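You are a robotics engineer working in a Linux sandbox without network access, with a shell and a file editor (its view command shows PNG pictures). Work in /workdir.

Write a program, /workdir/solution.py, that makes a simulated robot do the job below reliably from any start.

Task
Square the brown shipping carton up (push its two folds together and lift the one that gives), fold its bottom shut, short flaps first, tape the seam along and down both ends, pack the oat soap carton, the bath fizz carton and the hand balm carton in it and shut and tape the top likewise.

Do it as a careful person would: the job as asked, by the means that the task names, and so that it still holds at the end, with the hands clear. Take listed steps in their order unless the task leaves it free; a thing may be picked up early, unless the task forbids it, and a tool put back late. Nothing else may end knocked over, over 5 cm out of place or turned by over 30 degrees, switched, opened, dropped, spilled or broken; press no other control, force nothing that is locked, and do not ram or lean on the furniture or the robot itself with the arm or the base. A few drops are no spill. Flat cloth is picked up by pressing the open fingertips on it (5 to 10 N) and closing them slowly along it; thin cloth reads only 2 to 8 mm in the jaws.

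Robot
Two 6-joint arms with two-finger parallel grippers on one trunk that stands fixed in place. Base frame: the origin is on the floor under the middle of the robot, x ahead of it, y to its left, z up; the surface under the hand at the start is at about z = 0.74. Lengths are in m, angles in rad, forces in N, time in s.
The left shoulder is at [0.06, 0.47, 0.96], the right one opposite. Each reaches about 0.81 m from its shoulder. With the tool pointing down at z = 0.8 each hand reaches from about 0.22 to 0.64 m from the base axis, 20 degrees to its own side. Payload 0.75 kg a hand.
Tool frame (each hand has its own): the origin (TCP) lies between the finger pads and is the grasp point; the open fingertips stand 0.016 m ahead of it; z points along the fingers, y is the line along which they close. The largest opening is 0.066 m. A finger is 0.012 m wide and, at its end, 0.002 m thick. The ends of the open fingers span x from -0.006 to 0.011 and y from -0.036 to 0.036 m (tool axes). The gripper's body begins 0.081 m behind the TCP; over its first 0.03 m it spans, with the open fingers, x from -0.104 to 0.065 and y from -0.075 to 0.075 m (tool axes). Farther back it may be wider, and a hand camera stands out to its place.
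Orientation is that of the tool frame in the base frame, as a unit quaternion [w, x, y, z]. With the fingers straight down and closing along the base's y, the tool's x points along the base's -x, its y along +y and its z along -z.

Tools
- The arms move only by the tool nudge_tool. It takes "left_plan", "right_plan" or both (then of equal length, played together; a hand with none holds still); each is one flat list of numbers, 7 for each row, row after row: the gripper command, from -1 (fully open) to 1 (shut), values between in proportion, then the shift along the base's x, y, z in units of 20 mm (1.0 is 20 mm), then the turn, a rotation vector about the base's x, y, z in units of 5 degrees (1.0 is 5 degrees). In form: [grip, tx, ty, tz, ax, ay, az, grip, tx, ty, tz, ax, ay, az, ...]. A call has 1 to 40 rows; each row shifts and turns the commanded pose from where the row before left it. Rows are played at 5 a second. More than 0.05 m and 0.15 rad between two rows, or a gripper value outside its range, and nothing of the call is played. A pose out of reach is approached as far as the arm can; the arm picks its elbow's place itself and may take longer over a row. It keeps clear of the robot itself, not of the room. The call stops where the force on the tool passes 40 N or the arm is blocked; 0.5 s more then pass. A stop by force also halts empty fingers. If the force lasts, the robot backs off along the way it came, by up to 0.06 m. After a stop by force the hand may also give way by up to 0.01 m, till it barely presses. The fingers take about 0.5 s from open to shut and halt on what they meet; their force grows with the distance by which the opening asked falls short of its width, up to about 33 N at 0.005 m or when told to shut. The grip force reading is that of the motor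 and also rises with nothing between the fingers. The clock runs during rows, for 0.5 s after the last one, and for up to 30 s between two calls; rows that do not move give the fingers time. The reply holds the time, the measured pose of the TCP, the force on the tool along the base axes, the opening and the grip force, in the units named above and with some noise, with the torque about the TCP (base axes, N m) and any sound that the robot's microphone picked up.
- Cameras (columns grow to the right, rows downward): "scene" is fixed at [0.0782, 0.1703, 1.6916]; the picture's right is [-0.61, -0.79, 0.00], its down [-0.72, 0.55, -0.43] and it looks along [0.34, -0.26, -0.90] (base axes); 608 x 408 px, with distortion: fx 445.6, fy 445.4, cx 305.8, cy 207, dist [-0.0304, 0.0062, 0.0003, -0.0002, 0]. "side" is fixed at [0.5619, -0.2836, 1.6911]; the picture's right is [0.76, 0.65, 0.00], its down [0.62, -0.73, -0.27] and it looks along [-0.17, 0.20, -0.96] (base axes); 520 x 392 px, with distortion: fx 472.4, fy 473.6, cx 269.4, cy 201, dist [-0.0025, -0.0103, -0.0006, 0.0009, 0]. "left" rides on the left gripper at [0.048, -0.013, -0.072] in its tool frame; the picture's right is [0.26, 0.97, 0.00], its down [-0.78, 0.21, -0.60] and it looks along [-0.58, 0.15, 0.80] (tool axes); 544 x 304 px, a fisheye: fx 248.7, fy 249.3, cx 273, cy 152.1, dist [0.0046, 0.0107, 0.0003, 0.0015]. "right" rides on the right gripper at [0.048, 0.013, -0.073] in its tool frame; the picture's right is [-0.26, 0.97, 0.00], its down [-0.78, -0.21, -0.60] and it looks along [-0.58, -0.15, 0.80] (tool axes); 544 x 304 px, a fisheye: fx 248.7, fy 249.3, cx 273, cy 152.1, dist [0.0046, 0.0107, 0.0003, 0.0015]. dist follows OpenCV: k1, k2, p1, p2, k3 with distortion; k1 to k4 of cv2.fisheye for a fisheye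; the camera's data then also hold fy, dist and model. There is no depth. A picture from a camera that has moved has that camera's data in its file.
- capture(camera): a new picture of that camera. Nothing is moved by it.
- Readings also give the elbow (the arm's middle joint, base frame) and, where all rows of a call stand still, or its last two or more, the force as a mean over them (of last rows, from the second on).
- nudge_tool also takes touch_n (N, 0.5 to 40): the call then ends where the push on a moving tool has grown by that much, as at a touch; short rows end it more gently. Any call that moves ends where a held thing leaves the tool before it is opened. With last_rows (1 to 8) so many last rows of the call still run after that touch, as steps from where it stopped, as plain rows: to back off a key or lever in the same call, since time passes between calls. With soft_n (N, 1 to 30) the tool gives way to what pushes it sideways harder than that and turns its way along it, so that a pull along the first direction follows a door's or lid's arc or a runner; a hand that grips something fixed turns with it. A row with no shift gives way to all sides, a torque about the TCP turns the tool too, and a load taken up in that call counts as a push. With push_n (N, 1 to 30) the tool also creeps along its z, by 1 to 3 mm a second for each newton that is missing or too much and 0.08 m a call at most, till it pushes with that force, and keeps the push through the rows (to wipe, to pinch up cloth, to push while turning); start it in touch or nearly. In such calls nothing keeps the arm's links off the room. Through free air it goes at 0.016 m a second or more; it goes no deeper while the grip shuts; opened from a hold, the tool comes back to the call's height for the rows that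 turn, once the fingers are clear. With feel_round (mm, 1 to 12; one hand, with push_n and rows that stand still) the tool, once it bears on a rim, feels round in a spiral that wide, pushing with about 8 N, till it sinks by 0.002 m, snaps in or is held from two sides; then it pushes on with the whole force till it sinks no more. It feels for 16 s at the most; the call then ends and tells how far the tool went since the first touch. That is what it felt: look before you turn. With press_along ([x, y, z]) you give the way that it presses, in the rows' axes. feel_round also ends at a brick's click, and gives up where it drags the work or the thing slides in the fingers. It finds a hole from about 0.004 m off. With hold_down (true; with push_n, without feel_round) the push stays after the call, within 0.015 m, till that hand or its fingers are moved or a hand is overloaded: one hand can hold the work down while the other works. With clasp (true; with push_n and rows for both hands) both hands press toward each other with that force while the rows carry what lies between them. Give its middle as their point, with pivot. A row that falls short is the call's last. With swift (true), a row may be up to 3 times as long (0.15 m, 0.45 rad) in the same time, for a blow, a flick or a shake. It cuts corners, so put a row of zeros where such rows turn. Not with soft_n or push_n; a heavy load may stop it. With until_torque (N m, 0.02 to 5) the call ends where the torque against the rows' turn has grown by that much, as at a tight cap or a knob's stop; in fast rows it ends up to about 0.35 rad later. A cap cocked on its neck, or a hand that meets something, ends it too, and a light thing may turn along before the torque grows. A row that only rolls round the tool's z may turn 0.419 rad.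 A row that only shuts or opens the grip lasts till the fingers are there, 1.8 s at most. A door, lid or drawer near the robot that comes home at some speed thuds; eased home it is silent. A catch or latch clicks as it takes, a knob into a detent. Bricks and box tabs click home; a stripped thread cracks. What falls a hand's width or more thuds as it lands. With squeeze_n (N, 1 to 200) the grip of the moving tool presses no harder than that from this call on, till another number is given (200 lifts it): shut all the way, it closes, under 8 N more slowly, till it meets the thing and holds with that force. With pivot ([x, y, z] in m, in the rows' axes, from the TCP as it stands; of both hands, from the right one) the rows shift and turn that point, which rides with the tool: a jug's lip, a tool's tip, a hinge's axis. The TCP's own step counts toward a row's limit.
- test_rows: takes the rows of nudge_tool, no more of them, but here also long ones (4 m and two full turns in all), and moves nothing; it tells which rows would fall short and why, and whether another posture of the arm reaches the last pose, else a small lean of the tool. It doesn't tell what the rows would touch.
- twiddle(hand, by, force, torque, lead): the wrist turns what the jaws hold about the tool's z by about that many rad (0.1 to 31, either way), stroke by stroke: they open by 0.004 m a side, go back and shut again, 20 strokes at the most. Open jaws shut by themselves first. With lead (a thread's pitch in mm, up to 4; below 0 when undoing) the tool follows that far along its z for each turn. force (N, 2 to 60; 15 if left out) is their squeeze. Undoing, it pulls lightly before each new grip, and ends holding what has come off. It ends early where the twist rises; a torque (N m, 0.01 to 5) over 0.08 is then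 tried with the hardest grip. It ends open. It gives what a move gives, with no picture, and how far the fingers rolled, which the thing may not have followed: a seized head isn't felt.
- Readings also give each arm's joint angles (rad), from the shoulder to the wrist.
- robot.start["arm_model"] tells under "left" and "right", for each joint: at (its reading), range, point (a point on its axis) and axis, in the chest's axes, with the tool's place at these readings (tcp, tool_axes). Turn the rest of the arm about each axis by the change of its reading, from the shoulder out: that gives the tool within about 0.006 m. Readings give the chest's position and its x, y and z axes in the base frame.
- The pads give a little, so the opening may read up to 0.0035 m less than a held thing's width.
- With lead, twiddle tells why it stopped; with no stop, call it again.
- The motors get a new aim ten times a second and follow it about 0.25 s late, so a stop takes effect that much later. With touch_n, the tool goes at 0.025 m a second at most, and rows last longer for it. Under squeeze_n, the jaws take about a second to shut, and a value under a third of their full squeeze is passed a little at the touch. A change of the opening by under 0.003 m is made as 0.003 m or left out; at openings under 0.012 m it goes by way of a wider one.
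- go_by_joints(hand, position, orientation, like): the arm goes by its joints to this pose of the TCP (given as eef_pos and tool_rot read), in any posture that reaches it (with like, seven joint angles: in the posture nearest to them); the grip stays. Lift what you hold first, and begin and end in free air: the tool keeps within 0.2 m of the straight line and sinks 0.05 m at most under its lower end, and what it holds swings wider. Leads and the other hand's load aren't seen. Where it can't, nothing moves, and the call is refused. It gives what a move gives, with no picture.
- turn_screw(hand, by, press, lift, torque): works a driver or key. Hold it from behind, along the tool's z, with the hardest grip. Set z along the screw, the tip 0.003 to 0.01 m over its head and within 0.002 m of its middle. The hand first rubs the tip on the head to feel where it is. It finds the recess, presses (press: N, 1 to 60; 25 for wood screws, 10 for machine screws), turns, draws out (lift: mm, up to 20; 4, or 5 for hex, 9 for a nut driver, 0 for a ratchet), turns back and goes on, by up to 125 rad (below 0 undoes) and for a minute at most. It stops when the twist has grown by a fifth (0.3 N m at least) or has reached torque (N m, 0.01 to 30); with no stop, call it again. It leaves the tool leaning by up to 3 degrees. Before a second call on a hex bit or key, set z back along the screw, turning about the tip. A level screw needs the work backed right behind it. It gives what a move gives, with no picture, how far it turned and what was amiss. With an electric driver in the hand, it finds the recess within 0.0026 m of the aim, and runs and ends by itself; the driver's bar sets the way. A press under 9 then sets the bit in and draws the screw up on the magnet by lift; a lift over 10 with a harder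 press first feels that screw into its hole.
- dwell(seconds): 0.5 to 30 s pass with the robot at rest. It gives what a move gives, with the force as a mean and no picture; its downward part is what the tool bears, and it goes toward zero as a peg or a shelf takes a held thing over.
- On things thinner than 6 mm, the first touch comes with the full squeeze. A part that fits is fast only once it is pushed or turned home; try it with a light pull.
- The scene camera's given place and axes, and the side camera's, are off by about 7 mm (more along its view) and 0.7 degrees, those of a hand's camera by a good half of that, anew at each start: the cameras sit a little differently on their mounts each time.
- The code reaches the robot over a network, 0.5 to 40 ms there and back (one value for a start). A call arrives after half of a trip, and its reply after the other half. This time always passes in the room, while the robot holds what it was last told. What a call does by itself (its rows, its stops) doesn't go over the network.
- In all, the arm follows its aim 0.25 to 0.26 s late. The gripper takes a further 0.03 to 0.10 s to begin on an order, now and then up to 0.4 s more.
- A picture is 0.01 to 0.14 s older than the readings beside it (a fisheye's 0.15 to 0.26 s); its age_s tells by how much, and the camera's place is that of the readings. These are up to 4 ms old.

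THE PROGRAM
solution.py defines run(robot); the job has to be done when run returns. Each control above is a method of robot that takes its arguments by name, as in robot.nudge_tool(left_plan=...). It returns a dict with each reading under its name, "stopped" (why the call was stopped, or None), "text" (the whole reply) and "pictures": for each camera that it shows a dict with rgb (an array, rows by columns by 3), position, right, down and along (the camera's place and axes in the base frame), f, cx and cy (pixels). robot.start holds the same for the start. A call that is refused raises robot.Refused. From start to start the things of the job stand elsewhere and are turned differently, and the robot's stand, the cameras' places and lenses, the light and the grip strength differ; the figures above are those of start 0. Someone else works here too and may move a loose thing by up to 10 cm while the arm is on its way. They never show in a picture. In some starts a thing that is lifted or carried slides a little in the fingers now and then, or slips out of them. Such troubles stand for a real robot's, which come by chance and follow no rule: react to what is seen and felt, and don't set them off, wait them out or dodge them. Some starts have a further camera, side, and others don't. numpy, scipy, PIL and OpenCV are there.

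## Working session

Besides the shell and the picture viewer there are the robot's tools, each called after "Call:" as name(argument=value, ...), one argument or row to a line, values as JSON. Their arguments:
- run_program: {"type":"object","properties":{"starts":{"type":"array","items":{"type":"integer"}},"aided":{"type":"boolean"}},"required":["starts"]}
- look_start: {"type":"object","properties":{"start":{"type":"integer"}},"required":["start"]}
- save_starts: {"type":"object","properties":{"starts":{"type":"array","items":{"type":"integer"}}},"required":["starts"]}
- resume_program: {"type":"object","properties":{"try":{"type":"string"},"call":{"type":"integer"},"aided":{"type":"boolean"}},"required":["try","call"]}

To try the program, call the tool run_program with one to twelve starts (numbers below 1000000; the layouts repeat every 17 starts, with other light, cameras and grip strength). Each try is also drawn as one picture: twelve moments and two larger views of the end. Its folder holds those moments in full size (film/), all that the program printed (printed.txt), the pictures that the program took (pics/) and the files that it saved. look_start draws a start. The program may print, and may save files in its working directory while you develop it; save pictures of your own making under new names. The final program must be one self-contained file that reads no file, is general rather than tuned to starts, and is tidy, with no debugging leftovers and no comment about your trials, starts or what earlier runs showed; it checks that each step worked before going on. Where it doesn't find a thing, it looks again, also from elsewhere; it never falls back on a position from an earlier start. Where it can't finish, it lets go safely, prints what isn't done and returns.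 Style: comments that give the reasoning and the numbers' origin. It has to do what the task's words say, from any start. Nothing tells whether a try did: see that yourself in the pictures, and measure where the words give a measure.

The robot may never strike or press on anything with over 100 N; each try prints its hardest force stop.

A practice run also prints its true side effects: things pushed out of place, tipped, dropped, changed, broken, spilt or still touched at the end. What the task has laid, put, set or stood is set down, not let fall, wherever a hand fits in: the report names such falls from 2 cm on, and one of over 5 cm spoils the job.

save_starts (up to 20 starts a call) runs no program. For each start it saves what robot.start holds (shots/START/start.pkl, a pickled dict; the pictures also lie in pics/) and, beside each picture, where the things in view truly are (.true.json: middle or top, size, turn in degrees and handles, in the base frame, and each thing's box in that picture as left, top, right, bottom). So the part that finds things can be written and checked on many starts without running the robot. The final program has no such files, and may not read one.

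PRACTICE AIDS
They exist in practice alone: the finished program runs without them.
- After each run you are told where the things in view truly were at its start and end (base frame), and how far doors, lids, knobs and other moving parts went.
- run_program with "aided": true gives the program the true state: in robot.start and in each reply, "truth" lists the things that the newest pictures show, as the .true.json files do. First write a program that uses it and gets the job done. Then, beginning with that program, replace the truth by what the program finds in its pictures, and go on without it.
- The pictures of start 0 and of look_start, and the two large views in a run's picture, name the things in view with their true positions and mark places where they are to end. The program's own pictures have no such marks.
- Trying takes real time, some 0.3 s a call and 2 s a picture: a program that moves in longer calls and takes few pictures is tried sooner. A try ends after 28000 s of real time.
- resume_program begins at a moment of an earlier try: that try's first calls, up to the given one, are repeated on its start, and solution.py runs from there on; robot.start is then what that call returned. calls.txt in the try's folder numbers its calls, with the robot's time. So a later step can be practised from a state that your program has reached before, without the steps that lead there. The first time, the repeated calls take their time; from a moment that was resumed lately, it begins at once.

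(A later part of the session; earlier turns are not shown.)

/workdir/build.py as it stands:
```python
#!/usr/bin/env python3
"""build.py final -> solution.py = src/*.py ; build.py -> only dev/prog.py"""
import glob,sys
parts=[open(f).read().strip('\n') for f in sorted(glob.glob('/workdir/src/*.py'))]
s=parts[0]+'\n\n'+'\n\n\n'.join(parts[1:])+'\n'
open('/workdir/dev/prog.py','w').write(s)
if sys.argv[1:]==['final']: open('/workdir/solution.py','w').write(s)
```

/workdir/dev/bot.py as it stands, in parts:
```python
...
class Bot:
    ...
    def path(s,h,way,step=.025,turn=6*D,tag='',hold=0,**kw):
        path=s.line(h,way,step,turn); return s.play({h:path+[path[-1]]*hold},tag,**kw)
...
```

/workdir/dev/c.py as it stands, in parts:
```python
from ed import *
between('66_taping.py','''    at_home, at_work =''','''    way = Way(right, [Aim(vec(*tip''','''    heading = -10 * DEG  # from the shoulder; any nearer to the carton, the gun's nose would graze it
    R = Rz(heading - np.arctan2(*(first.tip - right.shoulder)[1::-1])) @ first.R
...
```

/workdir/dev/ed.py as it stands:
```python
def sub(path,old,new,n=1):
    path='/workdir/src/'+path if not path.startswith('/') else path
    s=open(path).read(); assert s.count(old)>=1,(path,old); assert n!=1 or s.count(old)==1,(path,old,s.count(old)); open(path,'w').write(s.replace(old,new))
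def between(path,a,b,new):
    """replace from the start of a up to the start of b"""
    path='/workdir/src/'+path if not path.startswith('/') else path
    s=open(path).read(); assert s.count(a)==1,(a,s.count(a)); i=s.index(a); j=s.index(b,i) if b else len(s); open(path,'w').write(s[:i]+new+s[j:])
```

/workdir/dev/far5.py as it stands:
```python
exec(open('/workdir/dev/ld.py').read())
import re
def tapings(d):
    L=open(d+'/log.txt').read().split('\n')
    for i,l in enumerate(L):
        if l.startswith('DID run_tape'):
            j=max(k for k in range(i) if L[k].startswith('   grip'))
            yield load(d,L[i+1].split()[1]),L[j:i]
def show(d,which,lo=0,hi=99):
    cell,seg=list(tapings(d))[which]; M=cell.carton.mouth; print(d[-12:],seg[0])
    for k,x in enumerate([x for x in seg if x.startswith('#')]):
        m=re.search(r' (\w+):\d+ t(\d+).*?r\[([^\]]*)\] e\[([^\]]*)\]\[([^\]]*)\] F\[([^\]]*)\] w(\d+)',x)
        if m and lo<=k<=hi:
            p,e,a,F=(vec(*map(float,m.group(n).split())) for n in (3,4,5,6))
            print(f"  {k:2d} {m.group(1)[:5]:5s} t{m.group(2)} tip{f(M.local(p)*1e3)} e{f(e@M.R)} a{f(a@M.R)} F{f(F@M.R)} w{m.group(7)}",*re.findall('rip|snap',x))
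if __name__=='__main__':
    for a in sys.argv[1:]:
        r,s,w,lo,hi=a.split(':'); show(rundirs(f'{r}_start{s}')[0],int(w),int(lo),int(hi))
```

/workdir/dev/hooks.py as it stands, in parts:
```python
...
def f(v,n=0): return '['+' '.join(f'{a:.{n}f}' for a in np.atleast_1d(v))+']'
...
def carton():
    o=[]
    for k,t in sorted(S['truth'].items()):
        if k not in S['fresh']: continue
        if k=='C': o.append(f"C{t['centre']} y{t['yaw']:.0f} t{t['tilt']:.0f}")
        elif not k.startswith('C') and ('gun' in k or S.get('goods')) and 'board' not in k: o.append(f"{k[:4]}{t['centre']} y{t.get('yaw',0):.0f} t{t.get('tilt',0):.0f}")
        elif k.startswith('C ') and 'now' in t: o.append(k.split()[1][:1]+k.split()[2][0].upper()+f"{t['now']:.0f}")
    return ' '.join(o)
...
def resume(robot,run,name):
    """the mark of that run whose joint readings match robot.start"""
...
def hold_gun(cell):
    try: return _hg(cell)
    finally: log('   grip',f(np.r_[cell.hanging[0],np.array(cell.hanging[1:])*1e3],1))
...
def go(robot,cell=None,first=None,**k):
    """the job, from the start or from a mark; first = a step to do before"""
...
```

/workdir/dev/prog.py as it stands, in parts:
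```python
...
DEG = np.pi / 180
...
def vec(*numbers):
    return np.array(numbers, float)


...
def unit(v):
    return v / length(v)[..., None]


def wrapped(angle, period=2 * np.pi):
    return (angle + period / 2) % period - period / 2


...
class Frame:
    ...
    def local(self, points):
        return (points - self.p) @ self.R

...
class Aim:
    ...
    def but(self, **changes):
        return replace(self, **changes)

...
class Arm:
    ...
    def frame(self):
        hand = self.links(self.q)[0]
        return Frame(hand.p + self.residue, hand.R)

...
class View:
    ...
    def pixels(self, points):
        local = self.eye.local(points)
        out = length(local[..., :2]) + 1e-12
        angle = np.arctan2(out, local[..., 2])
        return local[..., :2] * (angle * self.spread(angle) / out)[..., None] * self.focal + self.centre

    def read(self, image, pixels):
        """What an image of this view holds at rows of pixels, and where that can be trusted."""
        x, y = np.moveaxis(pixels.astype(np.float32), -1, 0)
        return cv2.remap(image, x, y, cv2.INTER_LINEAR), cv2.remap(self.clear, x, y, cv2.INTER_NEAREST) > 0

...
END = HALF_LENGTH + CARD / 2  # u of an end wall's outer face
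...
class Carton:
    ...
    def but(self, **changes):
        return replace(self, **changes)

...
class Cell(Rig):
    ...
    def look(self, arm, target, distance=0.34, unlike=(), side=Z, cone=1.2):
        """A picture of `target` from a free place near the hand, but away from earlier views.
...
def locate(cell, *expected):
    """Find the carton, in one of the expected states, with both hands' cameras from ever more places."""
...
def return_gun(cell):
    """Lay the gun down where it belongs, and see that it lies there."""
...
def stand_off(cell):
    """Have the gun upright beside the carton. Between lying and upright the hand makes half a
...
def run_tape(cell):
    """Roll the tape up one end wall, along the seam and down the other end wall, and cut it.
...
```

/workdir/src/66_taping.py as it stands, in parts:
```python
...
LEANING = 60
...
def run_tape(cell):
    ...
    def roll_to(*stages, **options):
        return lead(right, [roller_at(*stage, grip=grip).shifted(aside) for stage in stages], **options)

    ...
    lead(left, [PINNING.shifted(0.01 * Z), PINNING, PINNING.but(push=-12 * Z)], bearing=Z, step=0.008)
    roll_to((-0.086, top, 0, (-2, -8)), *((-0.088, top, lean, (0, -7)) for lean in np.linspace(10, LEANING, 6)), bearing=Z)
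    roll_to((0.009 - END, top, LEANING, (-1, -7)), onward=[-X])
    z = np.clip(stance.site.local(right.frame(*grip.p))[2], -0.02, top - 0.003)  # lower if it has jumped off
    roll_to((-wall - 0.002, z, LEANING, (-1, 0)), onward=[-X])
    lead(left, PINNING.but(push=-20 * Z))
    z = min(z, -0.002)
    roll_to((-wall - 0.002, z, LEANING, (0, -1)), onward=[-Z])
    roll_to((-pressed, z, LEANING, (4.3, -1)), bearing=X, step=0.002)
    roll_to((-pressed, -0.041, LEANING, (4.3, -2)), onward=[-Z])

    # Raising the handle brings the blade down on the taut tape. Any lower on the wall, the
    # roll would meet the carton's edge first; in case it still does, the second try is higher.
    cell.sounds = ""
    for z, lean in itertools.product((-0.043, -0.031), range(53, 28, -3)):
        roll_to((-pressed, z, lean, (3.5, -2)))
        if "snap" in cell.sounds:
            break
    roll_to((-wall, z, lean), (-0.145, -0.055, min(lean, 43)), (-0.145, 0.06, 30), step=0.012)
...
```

```bash
cd /workdir && sed -n '1,/^class Rig/p' src/20_arm.py
```

```text
# ======================================================================================
# The arms
# ======================================================================================

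# Link lengths and joint ranges are those of robot.start["arm_model"]. The reading's third
# joint is fixed at zero and left out. All poses in this program are of the fingertips.
UPPER_ARM = vec(0.0595, 0, 0.3)
FOREARM, WRIST_TO_TIP, TCP_TO_TIP = 0.3, 0.216, 0.016
CRANK = np.arctan2(UPPER_ARM[0], UPPER_ARM[2])
LOWEST = vec(-3.054, -1.815, CRANK + 10 * DEG, -3.054, -1.833, -3.054)  # elbow never straight
HIGHEST = vec(3.054, 1.222, 3.107, 3.054, 2.199, 3.054)
SWING = vec(0.5, 0.5, 0.4, 0.2, 0.2, 0.12)  # about how far the hand moves for each joint's radian
WIDEST = 0.066

# The joints act as springs with dry friction. STIFFNESS (N m per rad) is the force reading
# over the joints' lag; DRAG is the lag that is left after a move in free air.
STIFFNESS = vec(68, 220, 260, 54, 86, 13)
DRAG = vec(0.2, 0.5, 0.4, 0.1, 0.2, 0.1) * DEG
SAG = 8.0  # the arms also droop as if this weight hung from the wrist
# The weight of such an arm, lumped at elbow, wrist and fingertips, and the torque (N m) that
# the shoulder can just lift. A stretched arm with the tape gun in its hand exceeds that.
OWN_WEIGHT, STALL = vec(8.6, 8.2, 3.2), 10.1
NO_LOAD = np.zeros(3), 0.0
A_TOUCH = 13  # newtons: more than the force reading jumps in free air, when the friction changes sides

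# The right gripper, measured in pictures, in mm from the fingertips along the tool's axes.
# The left one is its mirror image.
GRIPPER = np.vstack([Block(vec(*low) / 1000, vec(*high) / 1000).skin() for low, high in (
    ((-35, -75, -118), (30, 75, -97)),     # finger rail
    ((30, 0, -114), (65, 28, -78)),        # hand camera
    ((-42, -25, -151), (20, 25, -116)),    # motor
    ((-122, -28, -154), (-40, 28, -114)),  # bracket with a second, larger camera
    ((-30, -36, -231), (30, 36, -151)))])  # wrist
# One finger: a chisel of 12 x 2 mm that swells to 56 x 26 mm over its first 54 mm.
FINGER = np.array([(side * (0.006 + 0.022 * swell), back * (0.002 + 0.024 * swell), -depth)
                   for depth in np.arange(0, 0.098, 0.009)
                   for swell in [min(1, depth / 0.054)]
                   for side in (-1, 0, 1) for back in (0, 1)])
SLEEVE = 0.028 * Rz(np.arange(8) * np.pi / 4) @ X  # a ring round the forearm

# Where the hand cameras nominally sit, in the same axes (from the cameras' own data).
MOUNT = {"left": Frame(vec(0.048, -0.013, -0.089), turned([-0.544, -0.419, 1.264])),
         "right": Frame(vec(0.048, 0.013, -0.089), turned([-0.448, -0.583, 1.760]))}


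@dataclass(frozen=True)
class Aim:
    """What a hand is to do: fingertip place, tool axes, opening, and a force to exert."""

    tip: np.ndarray
    R: np.ndarray
    gap: float = 0.0
    push: np.ndarray = field(default_factory=lambda: np.zeros(3))

    def but(self, **changes):
        return replace(self, **changes)

    def shifted(self, step):
        return replace(self, tip=self.tip + step)

    def toward(self, other, part):
        return Aim(self.tip + part * (other.tip - self.tip),
                   turned(part * turn_of(other.R @ self.R.T)) @ self.R,
                   self.gap + part * (other.gap - self.gap),
                   self.push + part * (other.push - self.push))

    def within(self, frame, swivel=0.0, spin=0.0):
        """This aim was given in `frame`; the same in the base frame. The hand may also be
        turned (degrees) about the upright through its tips, and about its own axis."""
        R = Rz(swivel * DEG) @ self.R @ Rz(spin * DEG) if swivel or spin else self.R
        return Aim(frame(*self.tip), frame.R @ R, self.gap, frame.R @ self.push)


class Arm:
    """One arm: its kinematics, its calibration, its last readings and its last order."""

    def __init__(self, name):
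        self.name = name
        self.side = 1 if name == "right" else -1  # also the end of the carton that it works at
        self.shoulder = vec(0.06, -0.47 * self.side, 0.96)
        # Six joint offsets, the camera's shift and turn on its mount, the base's shift.
        self.errors = np.zeros(15)
        self.slack = np.zeros(6)    # -1 to 1: which way each joint's friction last resisted
        self.bias = np.zeros(6)     # correction of place and turn, found by `Rig.trim`
        self.contact = np.zeros(3)  # the point that does the work, in the tool's axes
        self.load = NO_LOAD         # (middle in the tool's axes, weight) of a held thing
        self.held = None            # points on it, in the tool's axes
        self.cargo = None           # its name
        self.put_back = None        # a function that takes it back to where it lay
        self.aim = self.wanted = self.ordered = self.accepted = None
        self.angles = self.residue = self.force = self.gap = None

    # ---- kinematics

    def links(self, q, nominal=False):
        """Fingertip frame, then a point on each joint's axis and that axis."""
        shoulder = self.shoulder if nominal else self.shoulder + self.errors[12:]
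        upper = Rz(self.side * q[0]) @ Ry(q[1])
        fore = upper @ Ry(q[2])
        rolled = fore @ Rz(self.side * q[3])
        R = rolled @ Ry(q[4]) @ Rz(self.side * q[5])
        elbow = shoulder + upper @ UPPER_ARM
        wrist = elbow + FOREARM * fore[:, 2]
        points = np.array([shoulder, shoulder, elbow, elbow, wrist, wrist])
        axes = np.array([self.side * Z, upper[:, 1], upper[:, 1], self.side * fore[:, 2],
                         rolled[:, 1], self.side * R[:, 2]])
        return Frame(wrist + WRIST_TO_TIP * R[:, 2], R), points, axes

    def jacobian(self, q, point):
        _, points, axes = self.links(q)
        return np.vstack([np.cross(axes, point - points).T, axes.T])

    def solve(self, tip, R, bend=1):
        """Joint angles for one pose or many. `bend` is the sign of the wrist's bend."""
        x, y, z = np.moveaxis(tip - WRIST_TO_TIP * R[..., 2] - self.shoulder - self.errors[12:], -1, 0)
        upper, out = length(UPPER_ARM), np.hypot(x, y)
        cosine = (out ** 2 + z ** 2 - upper ** 2 - FOREARM ** 2) / (2 * upper * FOREARM)
        elbow = np.arccos(np.clip(cosine, -1, 1))
        waist = np.arctan2(y, x)
        lift = np.arctan2(out, z) - np.arctan2(FOREARM * np.sin(elbow), upper + FOREARM * np.cos(elbow))
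        M = Ry(-lift - elbow) @ Rz(-waist) @ R
        return np.stack([self.side * waist, lift - CRANK, elbow + CRANK,
                         self.side * np.arctan2(bend * M[..., 1, 2], bend * M[..., 0, 2]),
                         bend * np.arccos(np.clip(M[..., 2, 2], -1, 1)),
                         self.side * np.arctan2(bend * M[..., 2, 1], -bend * M[..., 2, 0])], -1)

    def room(self, q):
        """The least angle left to a joint's end, or to a straight wrist (which is singular)."""
        read = q - self.errors[:6]
        return min(np.min(read - LOWEST), np.min(HIGHEST - read), np.min(np.abs(read[..., 4])))

    def comfortable(self, q):
        """Whether a posture is fit to be chosen freely. A nearly straight elbow can snap through."""
        return self.room(q) > 5 * DEG and q[2] > CRANK + 35 * DEG

    def reserve(self, q, load):
        """The torque that the shoulder has left for lifting."""
        hand, points, axes = self.links(q)
        levers = np.vstack([points[2], points[4], hand.p, hand(*load[0])]) - points[0]
        return STALL - np.r_[OWN_WEIGHT, load[1]] @ np.cross(Z, levers) @ axes[1]

    def best_bend(self, aims):
        """The room along a path, and the bend that gives it. A joint that jumps has none.
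        With 12 degrees of room, the present bend is kept."""
        tips, turns = np.array([a.tip for a in aims]), np.array([a.R for a in aims])
        paths = {bend: self.solve(tips, turns, bend) for bend in (self.bend, -self.bend)}
        return max(((-1 if (np.abs(np.diff(q, axis=0)) > np.pi / 2).any() else self.room(q), bend) for bend, q in paths.items()),
                   key=lambda choice: min(choice[0], 12 * DEG))

    def shape(self, q, gap, held, bare=0.0):
        """Points on forearm, gripper and what it holds, without the fingers' first `bare` m."""
        hand, (_, _, elbow, _, wrist, _), axes = self.links(q)
        finger = FINGER[FINGER[:, 2] <= -bare] + gap / 2 * Y
        own = [GRIPPER * (1, self.side, 1), finger, finger * (1, -1, 1)]
        if held is not None:
            own.append(held)
        ring = SLEEVE @ axes_from(axes[3], axes[2]).T
        forearm = np.linspace(elbow, wrist, 12)[:, None] + ring
        return np.vstack([hand.world(np.vstack(own)), forearm.reshape(-1, 3)])

    def cloud(self):
        """The arm's present shape, ready for asking distances."""
        return cKDTree(self.shape(self.q, self.gap, self.held))

    # ---- readings

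    def take(self, reply):
        self.angles = np.delete(reply[self.name + "_joint angles"], 2)
        tcp = self.links(self.angles, nominal=True)[0](0, 0, -TCP_TO_TIP)
        self.residue = reply[self.name + "_eef_pos"] - tcp  # the place is read more finely
        self.force = np.array(reply[self.name + "_wrist_force"])
        self.gap = reply[self.name + "_width"]

    @property
    def q(self):
        return self.angles + self.errors[:6]

    @property
    def frame(self):
        hand = self.links(self.q)[0]
        return Frame(hand.p + self.residue, hand.R)

    @property
    def tip(self):
        return self.frame.p

    @property
    def bend(self):
        return 1 if self.wanted[4] >= 0 else -1

    @property
    def miss(self):
        """How far the working point and the tool's turn are from the aim."""
        place = Frame(self.aim.tip, self.aim.R)(*self.contact) - self.frame(*self.contact)
        return np.r_[place, turn_of(self.aim.R @ self.frame.R.T)]

    @property
    def busy(self):
        return self.aim.push.any()

    def accept_pose(self):
        """After a stop, the robot's order is the pose that the arm has reached."""
        self.aim = Aim(self.tip, self.frame.R, self.aim.gap if self.aim else min(self.gap, WIDEST))
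        self.wanted, self.ordered = self.q, self.links(self.angles, nominal=True)[0]
        self.bias, self.slack = np.zeros(6), np.zeros(6)
        self.accepted = self.aim, self.wanted, self.ordered, self.slack

    def forget_held(self):
        self.contact, self.load = np.zeros(3), NO_LOAD
        self.held = self.cargo = self.put_back = None

    # ---- orders

    def order(self, aim, bend=None):
        """The joint angles and the pose to ask for, so that the true hand does `aim`."""
        R = turned(self.bias[3:]) @ aim.R
        tip = aim.tip + self.bias[:3] + (aim.R - R) @ self.contact
        q = min((self.solve(tip, R, b) for b in ([bend] if bend else [1, -1])),
                key=lambda option: np.abs(option - self.wanted).sum())
        # A force comes from winding the joints' springs up by its torque. The robot takes a
        # lag of 0.13 rad for a blocked arm.
        forces = (self.contact, aim.push), (-WRIST_TO_TIP * Z, SAG * Z), (self.load[0], self.load[1] * Z)
        torque = sum(force @ self.jacobian(q, tip + R @ point)[:3] for point, force in forces)
        q = q + np.clip(torque / STIFFNESS, -0.105, 0.105)
        # Friction changes sides within the first quarter of a degree of a joint's move.
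        self.slack = np.clip(self.slack + (q - self.wanted) / (0.25 * DEG), -1, 1)
        self.aim, self.wanted = aim, q
        angles = q - self.errors[:6] + self.slack * DRAG
        self.ordered = self.links(angles, nominal=True)[0]
        return angles, self.ordered


def listed(way):
    return way if isinstance(way, list) else [way]


def tcp_of(frame):
    return frame(0, 0, -TCP_TO_TIP)


def parked(arm):
    """High up and out at the side, where a hand is in nobody's way; and the wrist's bend there."""
    return Aim(vec(0.3, -0.45 * arm.side, 1.03), DOWN, arm.aim.gap), 1


class Rig:
```

```bash
cd /workdir && cat > dev/tapex.py <<'EOF'
"""dev: tape from a mark after fetch_gun, then measure the legs"""
import sys; sys.path.insert(0,'/workdir/dev')
from hooks import *
def leg_lengths(views,end):
    o=[]
    for side in 1,-1:
        best=None
        for v in views:
            c=unit(v.eye.p-end(side*END,0,-.03))@end.R@(side*X)
            downs=np.arange(0.004,0.1,.002); P=np.array([[end(side*END,y,-d) for y in (-.008,0,.008,-.05,-.042,.042,.05)] for d in downs])
            w,ok=v.read(v.warmth,v.pixels(P))
            if c>.2 and ok[:22,:3].all() and ok[:22,3:].any(1).all() and (best is None or c>best[0]):
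                on=''.join('?' if not(k[3:].any() and k[:3].all()) else '#' if np.median(a[:3])-np.median(a[3:][k[3:]])>.15 else '.' for a,k in zip(w,ok))
                best=(c,on,v.n)
        o.append(f'{"near" if side>0 else "far "} {best[1]} c{best[0]:.2f} v{best[2]}' if best else '  ?')
    return '\n'.join(o)
def step(cell):
    prog.stand_off(cell)
    try: prog.run_tape(cell)
    except Trouble as e: print('T',e)
    prog.stand_off(cell)
    try: prog.hold_gun(cell)
    except Trouble as e: print('T',e)
    print('grip after',f(np.r_[cell.hanging[0],np.array(cell.hanging[1:])*1e3],1))
    prog.return_gun(cell); before=cell.carton.frame; prog.locate(cell,cell.carton.but(taped=True)); print('moved',f(before.local(cell.carton.frame.p)[:2]*1e3),f(wrapped(cell.carton.frame.yaw-before.yaw)/DEG))
    mouth,views=cell.carton.mouth,[]
    for _ in range(2):
        for arm in cell.arms: views+=cell.look(arm,mouth(arm.side*.1,0,-.02),.22,views,mouth.R@vec(arm.side,0,.8),.3)
    print(leg_lengths(views,mouth))
def tape(robot,run,name,**k):
    cell=resume(robot,run,name); go(robot,cell,first=step,stop=lambda what,*a: what!='first',patience=0,**k)
EOF
cat > solution.py <<'EOF'
import sys; sys.path.insert(0,'/workdir/dev')
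from tapex import *
def run(robot): tape(robot,'097_start141','287')
EOF
sed -n 285,292p runs/097_start141/calls.txt; grep -n "STEP\|MARK" runs/097_start140/log.txt | tail -8;  grep -n "slipped" runs/097_start1*/log.txt | cut -c1-100
```

```text
285 397.3 s nudge_tool
286 398.4 s nudge_tool
287 398.4 s capture
288 402.4 s nudge_tool
289 406.1 s nudge_tool
290 409.9 s nudge_tool
291 411.0 s nudge_tool
292 411.0 s capture
858:MARK 763 call 763
883:MARK 784 call 784
926:MARK 824 call 824
960:MARK 856 call 856
961:STEP closing its top close wall 1858s
970:MARK 864 call 864
971:STEP clearing the hands <lambda> wall 1866s
977:MARK 869 call 869
runs/097_start134/log.txt:338:REFUSED fetch_gun:1933 the tape gun slipped out of the right hand
runs/097_start134/log.txt:339:PRINT Trouble while closing its bottom: the tape gun slipped out of th
runs/097_start134/log.txt:569:REFUSED return_gun:1956 the tape gun slipped out of the right hand
runs/097_start134/log.txt:570:PRINT Trouble while closing its bottom: the tape gun slipped out of th
runs/097_start134/log.txt:641:REFUSED fetch_gun:1933 the tape gun slipped out of the right hand
runs/097_start134/log.txt:642:PRINT Trouble while getting the fallen tape gun back: the tape gun sli
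runs/097_start135/log.txt:373:REFUSED return_gun:1958 the tape gun slipped out of the right hand
runs/097_start135/log.txt:374:PRINT Trouble while closing its bottom: the tape gun slipped out of th
runs/097_start135/log.txt:645:REFUSED pick_up:2326 the bath fizz carton slipped out of the left hand
runs/097_start135/log.txt:646:PRINT Trouble while packing the bath fizz carton: the bath fizz carton
runs/097_start136/log.txt:457:REFUSED return_gun:1956 the tape gun slipped out of the right hand
runs/097_start136/log.txt:458:PRINT Trouble while closing its bottom: the tape gun slipped out of th
runs/097_start136/log.txt:1024:REFUSED stand_off:1999 the tape gun slipped out of the right hand
runs/097_start136/log.txt:1025:PRINT Trouble while closing its top: the tape gun slipped out of the 
runs/097_start137/log.txt:645:REFUSED pick_up:2326 the bath fizz carton slipped out of the left hand
runs/097_start137/log.txt:646:PRINT Trouble while packing the bath fizz carton: the bath fizz carton
runs/097_start138/log.txt:345:REFUSED return_gun:1956 the tape gun slipped out of the right hand
runs/097_start138/log.txt:346:PRINT Trouble while closing its bottom: the tape gun slipped out of th
runs/097_start138/log.txt:1192:REFUSED return_gun:1956 the tape gun slipped out of the right hand
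runs/097_start138/log.txt:1193:PRINT Trouble while closing its top: the tape gun slipped out of the 
runs/097_start141/log.txt:482:REFUSED fetch_gun:1933 the tape gun slipped out of the right hand
runs/097_start141/log.txt:483:PRINT Trouble while closing its bottom: the tape gun slipped out of th
```

Call:
resume_program(
  try="097_start141",
  call=287,
  aided=true,
)

```text
start 141: the program ran to its end; ended at 569 s after 93 calls; force stops 0; side effects: none; picture: runs/103_start141/film.png
truly, at the start (base frame, m): brown shipping carton middle [0.499, -0.194, 0.742], turned -85.0 degrees; oat soap carton middle [0.558, 0.116, 0.764], turned 107.0 degrees; brown shipping carton inside top [0.454, -0.197, 0.818], turned -85.0 degrees; bath fizz carton middle [0.475, 0.106, 0.768], turned 107.0 degrees; hand balm carton middle [0.4, 0.078, 0.765], turned 107.0 degrees; green work board middle [0.478, 0.102, 0.744], turned 107.0 degrees; brown shipping carton left bottom flap middle [0.411, -0.166, 0.748], turned to 0.0 degrees (shut 90.0, open 0.0); brown shipping carton front bottom flap middle [0.41, -0.201, 0.742], turned to 0.0 degrees (shut 90.0, open 0.0); brown shipping carton back bottom flap middle [0.423, -0.351, 0.751], turned to 0.0 degrees (shut 90.0, open 0.0); brown shipping carton left wall middle [0.496, -0.159, 0.748], turned to 2.0 degrees (shut 90.0, open 0.0); brown shipping carton right bottom flap middle [0.43, -0.385, 0.744], turned to -0.0 degrees (shut 90.0, open 0.0); brown shipping carton back wall middle [0.511, -0.343, 0.751], turned to 178.0 degrees (shut 90.0, open 0.0); brown shipping carton right wall middle [0.514, -0.378, 0.744], turned to 2.0 degrees (shut 90.0, open 0.0); brown shipping carton left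 top flap middle [0.58, -0.151, 0.748], turned to 0.0 degrees (shut 90.0, open 0.0); brown shipping carton front top flap middle [0.587, -0.186, 0.742], turned to 0.0 degrees (shut 90.0, open 0.0); brown shipping carton back top flap middle [0.6, -0.335, 0.751], turned to 0.0 degrees (shut 90.0, open 0.0)
truly, at the end (base frame, m): brown shipping carton middle [0.308, -0.227, 0.866], turned -32.0 degrees; oat soap carton middle [0.558, 0.116, 0.764], turned 107.0 degrees; brown shipping carton inside top [0.348, -0.162, 0.911], turned -32.0 degrees; bath fizz carton middle [0.475, 0.106, 0.768], turned 107.0 degrees; hand balm carton middle [0.4, 0.078, 0.765], turned 107.0 degrees; brown shipping carton left bottom flap middle [0.288, -0.126, 0.913], turned to 90.6 degrees (shut 90.0, open 0.0); brown shipping carton right wall middle [0.446, -0.222, 0.866], turned to 87.7 degrees (shut 90.0, open 0.0); brown shipping carton right bottom flap middle [0.414, -0.201, 0.912], turned to 91.3 degrees (shut 90.0, open 0.0); brown shipping carton left wall middle [0.256, -0.104, 0.866], turned to 87.7 degrees (shut 90.0, open 0.0); brown shipping carton back bottom flap middle [0.374, -0.132, 0.917], turned to 90.4 degrees (shut 90.0, open 0.0); brown shipping carton front bottom flap middle [0.328, -0.195, 0.917], turned to 90.2 degrees (shut 90.0, open 0.0); brown shipping carton right top flap middle [0.446, -0.222, 0.782], turned to -0.0 degrees (shut 90.0, open 0.0); brown shipping carton left top flap middle [0.256, -0.104, 0.782], turned to 0.0 degrees (shut 90.0, open 0.0); brown shipping carton back wall middle [0.394, -0.1, 0.866], turned to 92.3 degrees (shut 90.0, open 0.0); brown shipping carton front top flap middle [0.308, -0.227, 0.778], turned to 0.8 degrees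 (shut 90.0, open 0.0); brown shipping carton back top flap middle [0.394, -0.1, 0.778], turned to 0.5 degrees (shut 90.0, open 0.0)
truly, parts that move: brown shipping carton left bottom flap turns from 90 (shut) to 0 (open) degrees: 0 at the start, 0 to 157.7 on the way, 90.6 at the end; brown shipping carton front bottom flap turns from 90 (shut) to 0 (open) degrees: 0 at the start, 0 to 90.4 on the way, 90.2 at the end; brown shipping carton back bottom flap turns from 90 (shut) to 0 (open) degrees: 0 at the start, 0 to 90.4 on the way, 90.4 at the end; brown shipping carton left wall turns from 90 (shut) to 0 (open) degrees: 2 at the start, 2 to 135 on the way, 87.7 at the end; brown shipping carton right bottom flap turns from 90 (shut) to 0 (open) degrees: -0 at the start, -0 to 157.2 on the way, 91.3 at the end; brown shipping carton back wall turns from 90 (shut) to 0 (open) degrees: 178 at the start, 45 to 178 on the way, 92.3 at the end; brown shipping carton right wall turns from 90 (shut) to 0 (open) degrees: 2 at the start, 2 to 135 on the way, 87.7 at the end; brown shipping carton left top flap turns from 90 (shut) to 0 (open) degrees: 0 at the start, 0 to 0 on the way, 0 at the end
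grip after [47.9 -3.0 2.0 3.1]
moved [0 3] [0]
near ############################.................### c0.81 v379
far  ##################.............................. c0.67 v369
stopped at 380
calls 380 t 569 wall 540
```

```bash
cd /workdir/dev && python3 far5.py 103:141:0:20:42 | cut -c1-90; cat > /tmp/e.py <<'EOF'
exec(open('/workdir/dev/ed.py').read())
sub('66_taping.py','''    roll_to((-pressed, z, LEANING, (4.3, -1)), bearing=X, step=0.002)
    roll_to((-pressed, -0.041, LEANING, (4.3, -2)), onward=[-Z])
''','''    roll_to((-pressed, z, LEANING, (6, -1)), bearing=X, step=0.002)
    roll_to((-pressed, -0.041, LEANING, (6, -2)), onward=[-Z])
''')
EOF
python3 /tmp/e.py; cd ..; ./build.py
```

```text
103_start141    grip [48.0 3.6 1.4 3.0]
  20 lead  t463 tip[-225 21 131] e[3 -3 -2] a[-1 1 0] F[3 -1 1] w22
  21 bear  t464 tip[-226 21 129] e[2 -2 -4] a[0 0 1] F[-1 -1 4] w22
  22 bear  t465 tip[-226 21 128] e[3 -1 -4] a[0 0 1] F[-1 0 4] w22
  23 lead  t467 tip[-241 22 125] e[4 -2 -7] a[0 0 0] F[4 -2 1] w22
  24 lead  t468 tip[-245 21 125] e[-0 -4 -8] a[-1 1 0] F[3 -1 2] w22 rip
  25 lead  t470 tip[-269 23 124] e[-2 1 -3] a[1 1 0] F[3 -1 -5] w22
  27 lead  t473 tip[-267 23 115] e[1 -1 -4] a[1 1 0] F[-0 -1 -3] w22
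  28 lead  t475 tip[-252 24 109] e[3 -1 -8] a[0 0 0] F[-6 2 -5] w23 rip
  29 lead  t478 tip[-250 24 74] e[3 -1 -6] a[1 1 -1] F[-4 -1 -2] w23
  30 lead  t479 tip[-234 24 84] e[5 -2 -9] a[1 1 -1] F[-6 1 -5] w23
  31 lead  t481 tip[-226 25 90] e[6 -1 -9] a[0 0 -1] F[-5 3 -5] w23
  32 lead  t482 tip[-221 24 98] e[6 -1 -6] a[0 0 -1] F[-5 4 -4] w23
  33 lead  t483 tip[-214 23 104] e[4 -1 -5] a[0 0 -1] F[-5 3 -3] w23
  34 lead  t485 tip[-208 23 110] e[3 -1 -4] a[0 0 0] F[-5 3 -3] w23
  35 lead  t486 tip[-202 22 116] e[1 -1 -4] a[0 0 0] F[-7 1 -2] w23
  36 lead  t487 tip[-194 22 122] e[-1 2 -2] a[1 1 0] F[-7 4 -1] w23
  37 lead  t489 tip[-186 22 127] e[-3 1 -1] a[1 1 1] F[-7 2 0] w23
  38 lead  t490 tip[-178 23 132] e[-5 3 0] a[1 1 1] F[-8 2 0] w23
  39 lead  t494 tip[-232 21 99] e[5 -5 -7] a[0 1 -1] F[0 -2 -5] w23 snap
  40 lead  t498 tip[-205 23 230] e[2 0 -4] a[0 0 0] F[0 0 -5] w22
```

Call:
resume_program(
  try="097_start141",
  call=287,
  aided=true,
)

```text
start 141: the program ran to its end; ended at 529 s after 60 calls; force stops 0; side effects: none; picture: runs/104_start141/film.png
truly, at the start (base frame, m): brown shipping carton middle [0.499, -0.194, 0.742], turned -85.0 degrees; oat soap carton middle [0.558, 0.116, 0.764], turned 107.0 degrees; brown shipping carton inside top [0.454, -0.197, 0.818], turned -85.0 degrees; bath fizz carton middle [0.475, 0.106, 0.768], turned 107.0 degrees; hand balm carton middle [0.4, 0.078, 0.765], turned 107.0 degrees; green work board middle [0.478, 0.102, 0.744], turned 107.0 degrees; brown shipping carton left bottom flap middle [0.411, -0.166, 0.748], turned to 0.0 degrees (shut 90.0, open 0.0); brown shipping carton front bottom flap middle [0.41, -0.201, 0.742], turned to 0.0 degrees (shut 90.0, open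 0.0); brown shipping carton back bottom flap middle [0.423, -0.351, 0.751], turned to 0.0 degrees (shut 90.0, open 0.0); brown shipping carton left wall middle [0.496, -0.159, 0.748], turned to 2.0 degrees (shut 90.0, open 0.0); brown shipping carton right bottom flap middle [0.43, -0.385, 0.744], turned to -0.0 degrees (shut 90.0, open 0.0); brown shipping carton back wall middle [0.511, -0.343, 0.751], turned to 178.0 degrees (shut 90.0, open 0.0); brown shipping carton right wall middle [0.514, -0.378, 0.744], turned to 2.0 degrees (shut 90.0, open 0.0); brown shipping carton left top flap middle [0.58, -0.151, 0.748], turned to 0.0 degrees (shut 90.0, open 0.0); brown shipping carton front top flap middle [0.587, -0.186, 0.742], turned to 0.0 degrees (shut 90.0, open 0.0); brown shipping carton back top flap middle [0.6, -0.335, 0.751], turned to 0.0 degrees (shut 90.0, open 0.0)
truly, at the end (base frame, m): brown shipping carton middle [0.308, -0.227, 0.866], turned -32.0 degrees; oat soap carton middle [0.558, 0.116, 0.764], turned 107.0 degrees; brown shipping carton inside top [0.348, -0.162, 0.911], turned -32.0 degrees; bath fizz carton middle [0.475, 0.106, 0.768], turned 107.0 degrees; hand balm carton middle [0.4, 0.078, 0.765], turned 107.0 degrees; red tape gun middle [0.472, -0.608, 0.769], turned 53.0 degrees; brown shipping carton right wall middle [0.446, -0.222, 0.866], turned to 87.7 degrees (shut 90.0, open 0.0); brown shipping carton right bottom flap middle [0.414, -0.201, 0.912], turned to 91.3 degrees (shut 90.0, open 0.0); brown shipping carton right top flap middle [0.446, -0.223, 0.782], turned to -0.0 degrees (shut 90.0, open 0.0); brown shipping carton front bottom flap middle [0.328, -0.195, 0.917], turned to 90.2 degrees (shut 90.0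, open 0.0); brown shipping carton front top flap middle [0.308, -0.227, 0.778], turned to 1.0 degrees (shut 90.0, open 0.0)
truly, parts that move: brown shipping carton left bottom flap turns from 90 (shut) to 0 (open) degrees: 0 at the start, 0 to 92.9 on the way, 90.5 at the end; brown shipping carton front bottom flap turns from 90 (shut) to 0 (open) degrees: 0 at the start, 0 to 90.4 on the way, 90.2 at the end; brown shipping carton back bottom flap turns from 90 (shut) to 0 (open) degrees: 0 at the start, 0 to 90.4 on the way, 90.4 at the end; brown shipping carton left wall turns from 90 (shut) to 0 (open) degrees: 2 at the start, 2 to 87.8 on the way, 87.7 at the end; brown shipping carton right bottom flap turns from 90 (shut) to 0 (open) degrees: -0 at the start, -0 to 91.3 on the way, 91.3 at the end; brown shipping carton back wall turns from 90 (shut) to 0 (open) degrees: 178 at the start, 92.2 to 178 on the way, 92.3 at the end; brown shipping carton right wall turns from 90 (shut) to 0 (open) degrees: 2 at the start, 2 to 87.8 on the way, 87.7 at the end; brown shipping carton left top flap turns from 90 (shut) to 0 (open) degrees: 0 at the start, 0 to 0 on the way, 0 at the end
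grip after [47.4 -3.4 2.1 4.4]
[#345 t526] Trouble while first: the tape gun slipped out of the right hand
stopped at 346
calls 346 t 526 wall 176
```

```bash
cd /workdir/dev && python3 far5.py 104:141:0:20:42 | cut -c1-90
```

```text
104_start141    grip [47.5 3.1 1.4 2.5]
  20 bear  t463 tip[-227 22 127] e[2 -2 -5] a[-1 -1 1] F[-1 0 4] w22
  21 lead  t464 tip[-242 21 124] e[5 -5 -8] a[-1 -1 0] F[2 -1 1] w22
  22 lead  t465 tip[-247 20 124] e[-1 -3 -8] a[-1 -1 0] F[4 -2 1] w22 rip
  23 lead  t467 tip[-271 21 121] e[-3 -1 -5] a[1 1 0] F[3 -1 -4] w22
  25 lead  t470 tip[-270 22 110] e[-2 -1 -8] a[1 1 0] F[-1 1 -3] w22
  26 lead  t472 tip[-251 25 109] e[5 -3 -8] a[0 0 -1] F[-7 2 -4] w23 rip
  27 bear  t474 tip[-249 23 109] e[7 -3 -8] a[0 0 -1] F[-9 3 -5] w24
  28 lead  t476 tip[-247 24 74] e[8 -2 -6] a[1 1 -1] F[-6 -0 -3] w24 rip
  29 lead  t478 tip[-230 24 82] e[10 -3 -10] a[0 0 -1] F[-5 3 -4] w24
  30 lead  t479 tip[-225 23 90] e[9 -3 -7] a[0 0 -1] F[-6 1 -4] w24
  31 lead  t481 tip[-220 23 96] e[7 -1 -7] a[0 0 0] F[-5 3 -3] w24
  32 lead  t482 tip[-213 23 104] e[5 -0 -6] a[0 0 0] F[-6 3 -3] w24
  33 lead  t483 tip[-207 22 110] e[4 -0 -5] a[0 0 0] F[-7 3 -2] w24
  34 lead  t485 tip[-201 23 115] e[1 -0 -5] a[0 0 0] F[-7 3 -2] w24
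  35 lead  t486 tip[-193 22 121] e[-1 1 -3] a[0 0 1] F[-6 2 -2] w24
  36 lead  t487 tip[-185 22 127] e[-1 2 -2] a[1 1 0] F[-7 3 0] w24
  37 lead  t488 tip[-176 22 132] e[-2 2 -1] a[1 1 1] F[-8 2 0] w24
  38 lead  t492 tip[-229 21 98] e[9 -6 -8] a[0 1 -2] F[0 -2 -5] w24 snap
  39 lead  t497 tip[-202 21 228] e[6 -2 -6] a[0 0 0] F[-1 1 -6] w23
```

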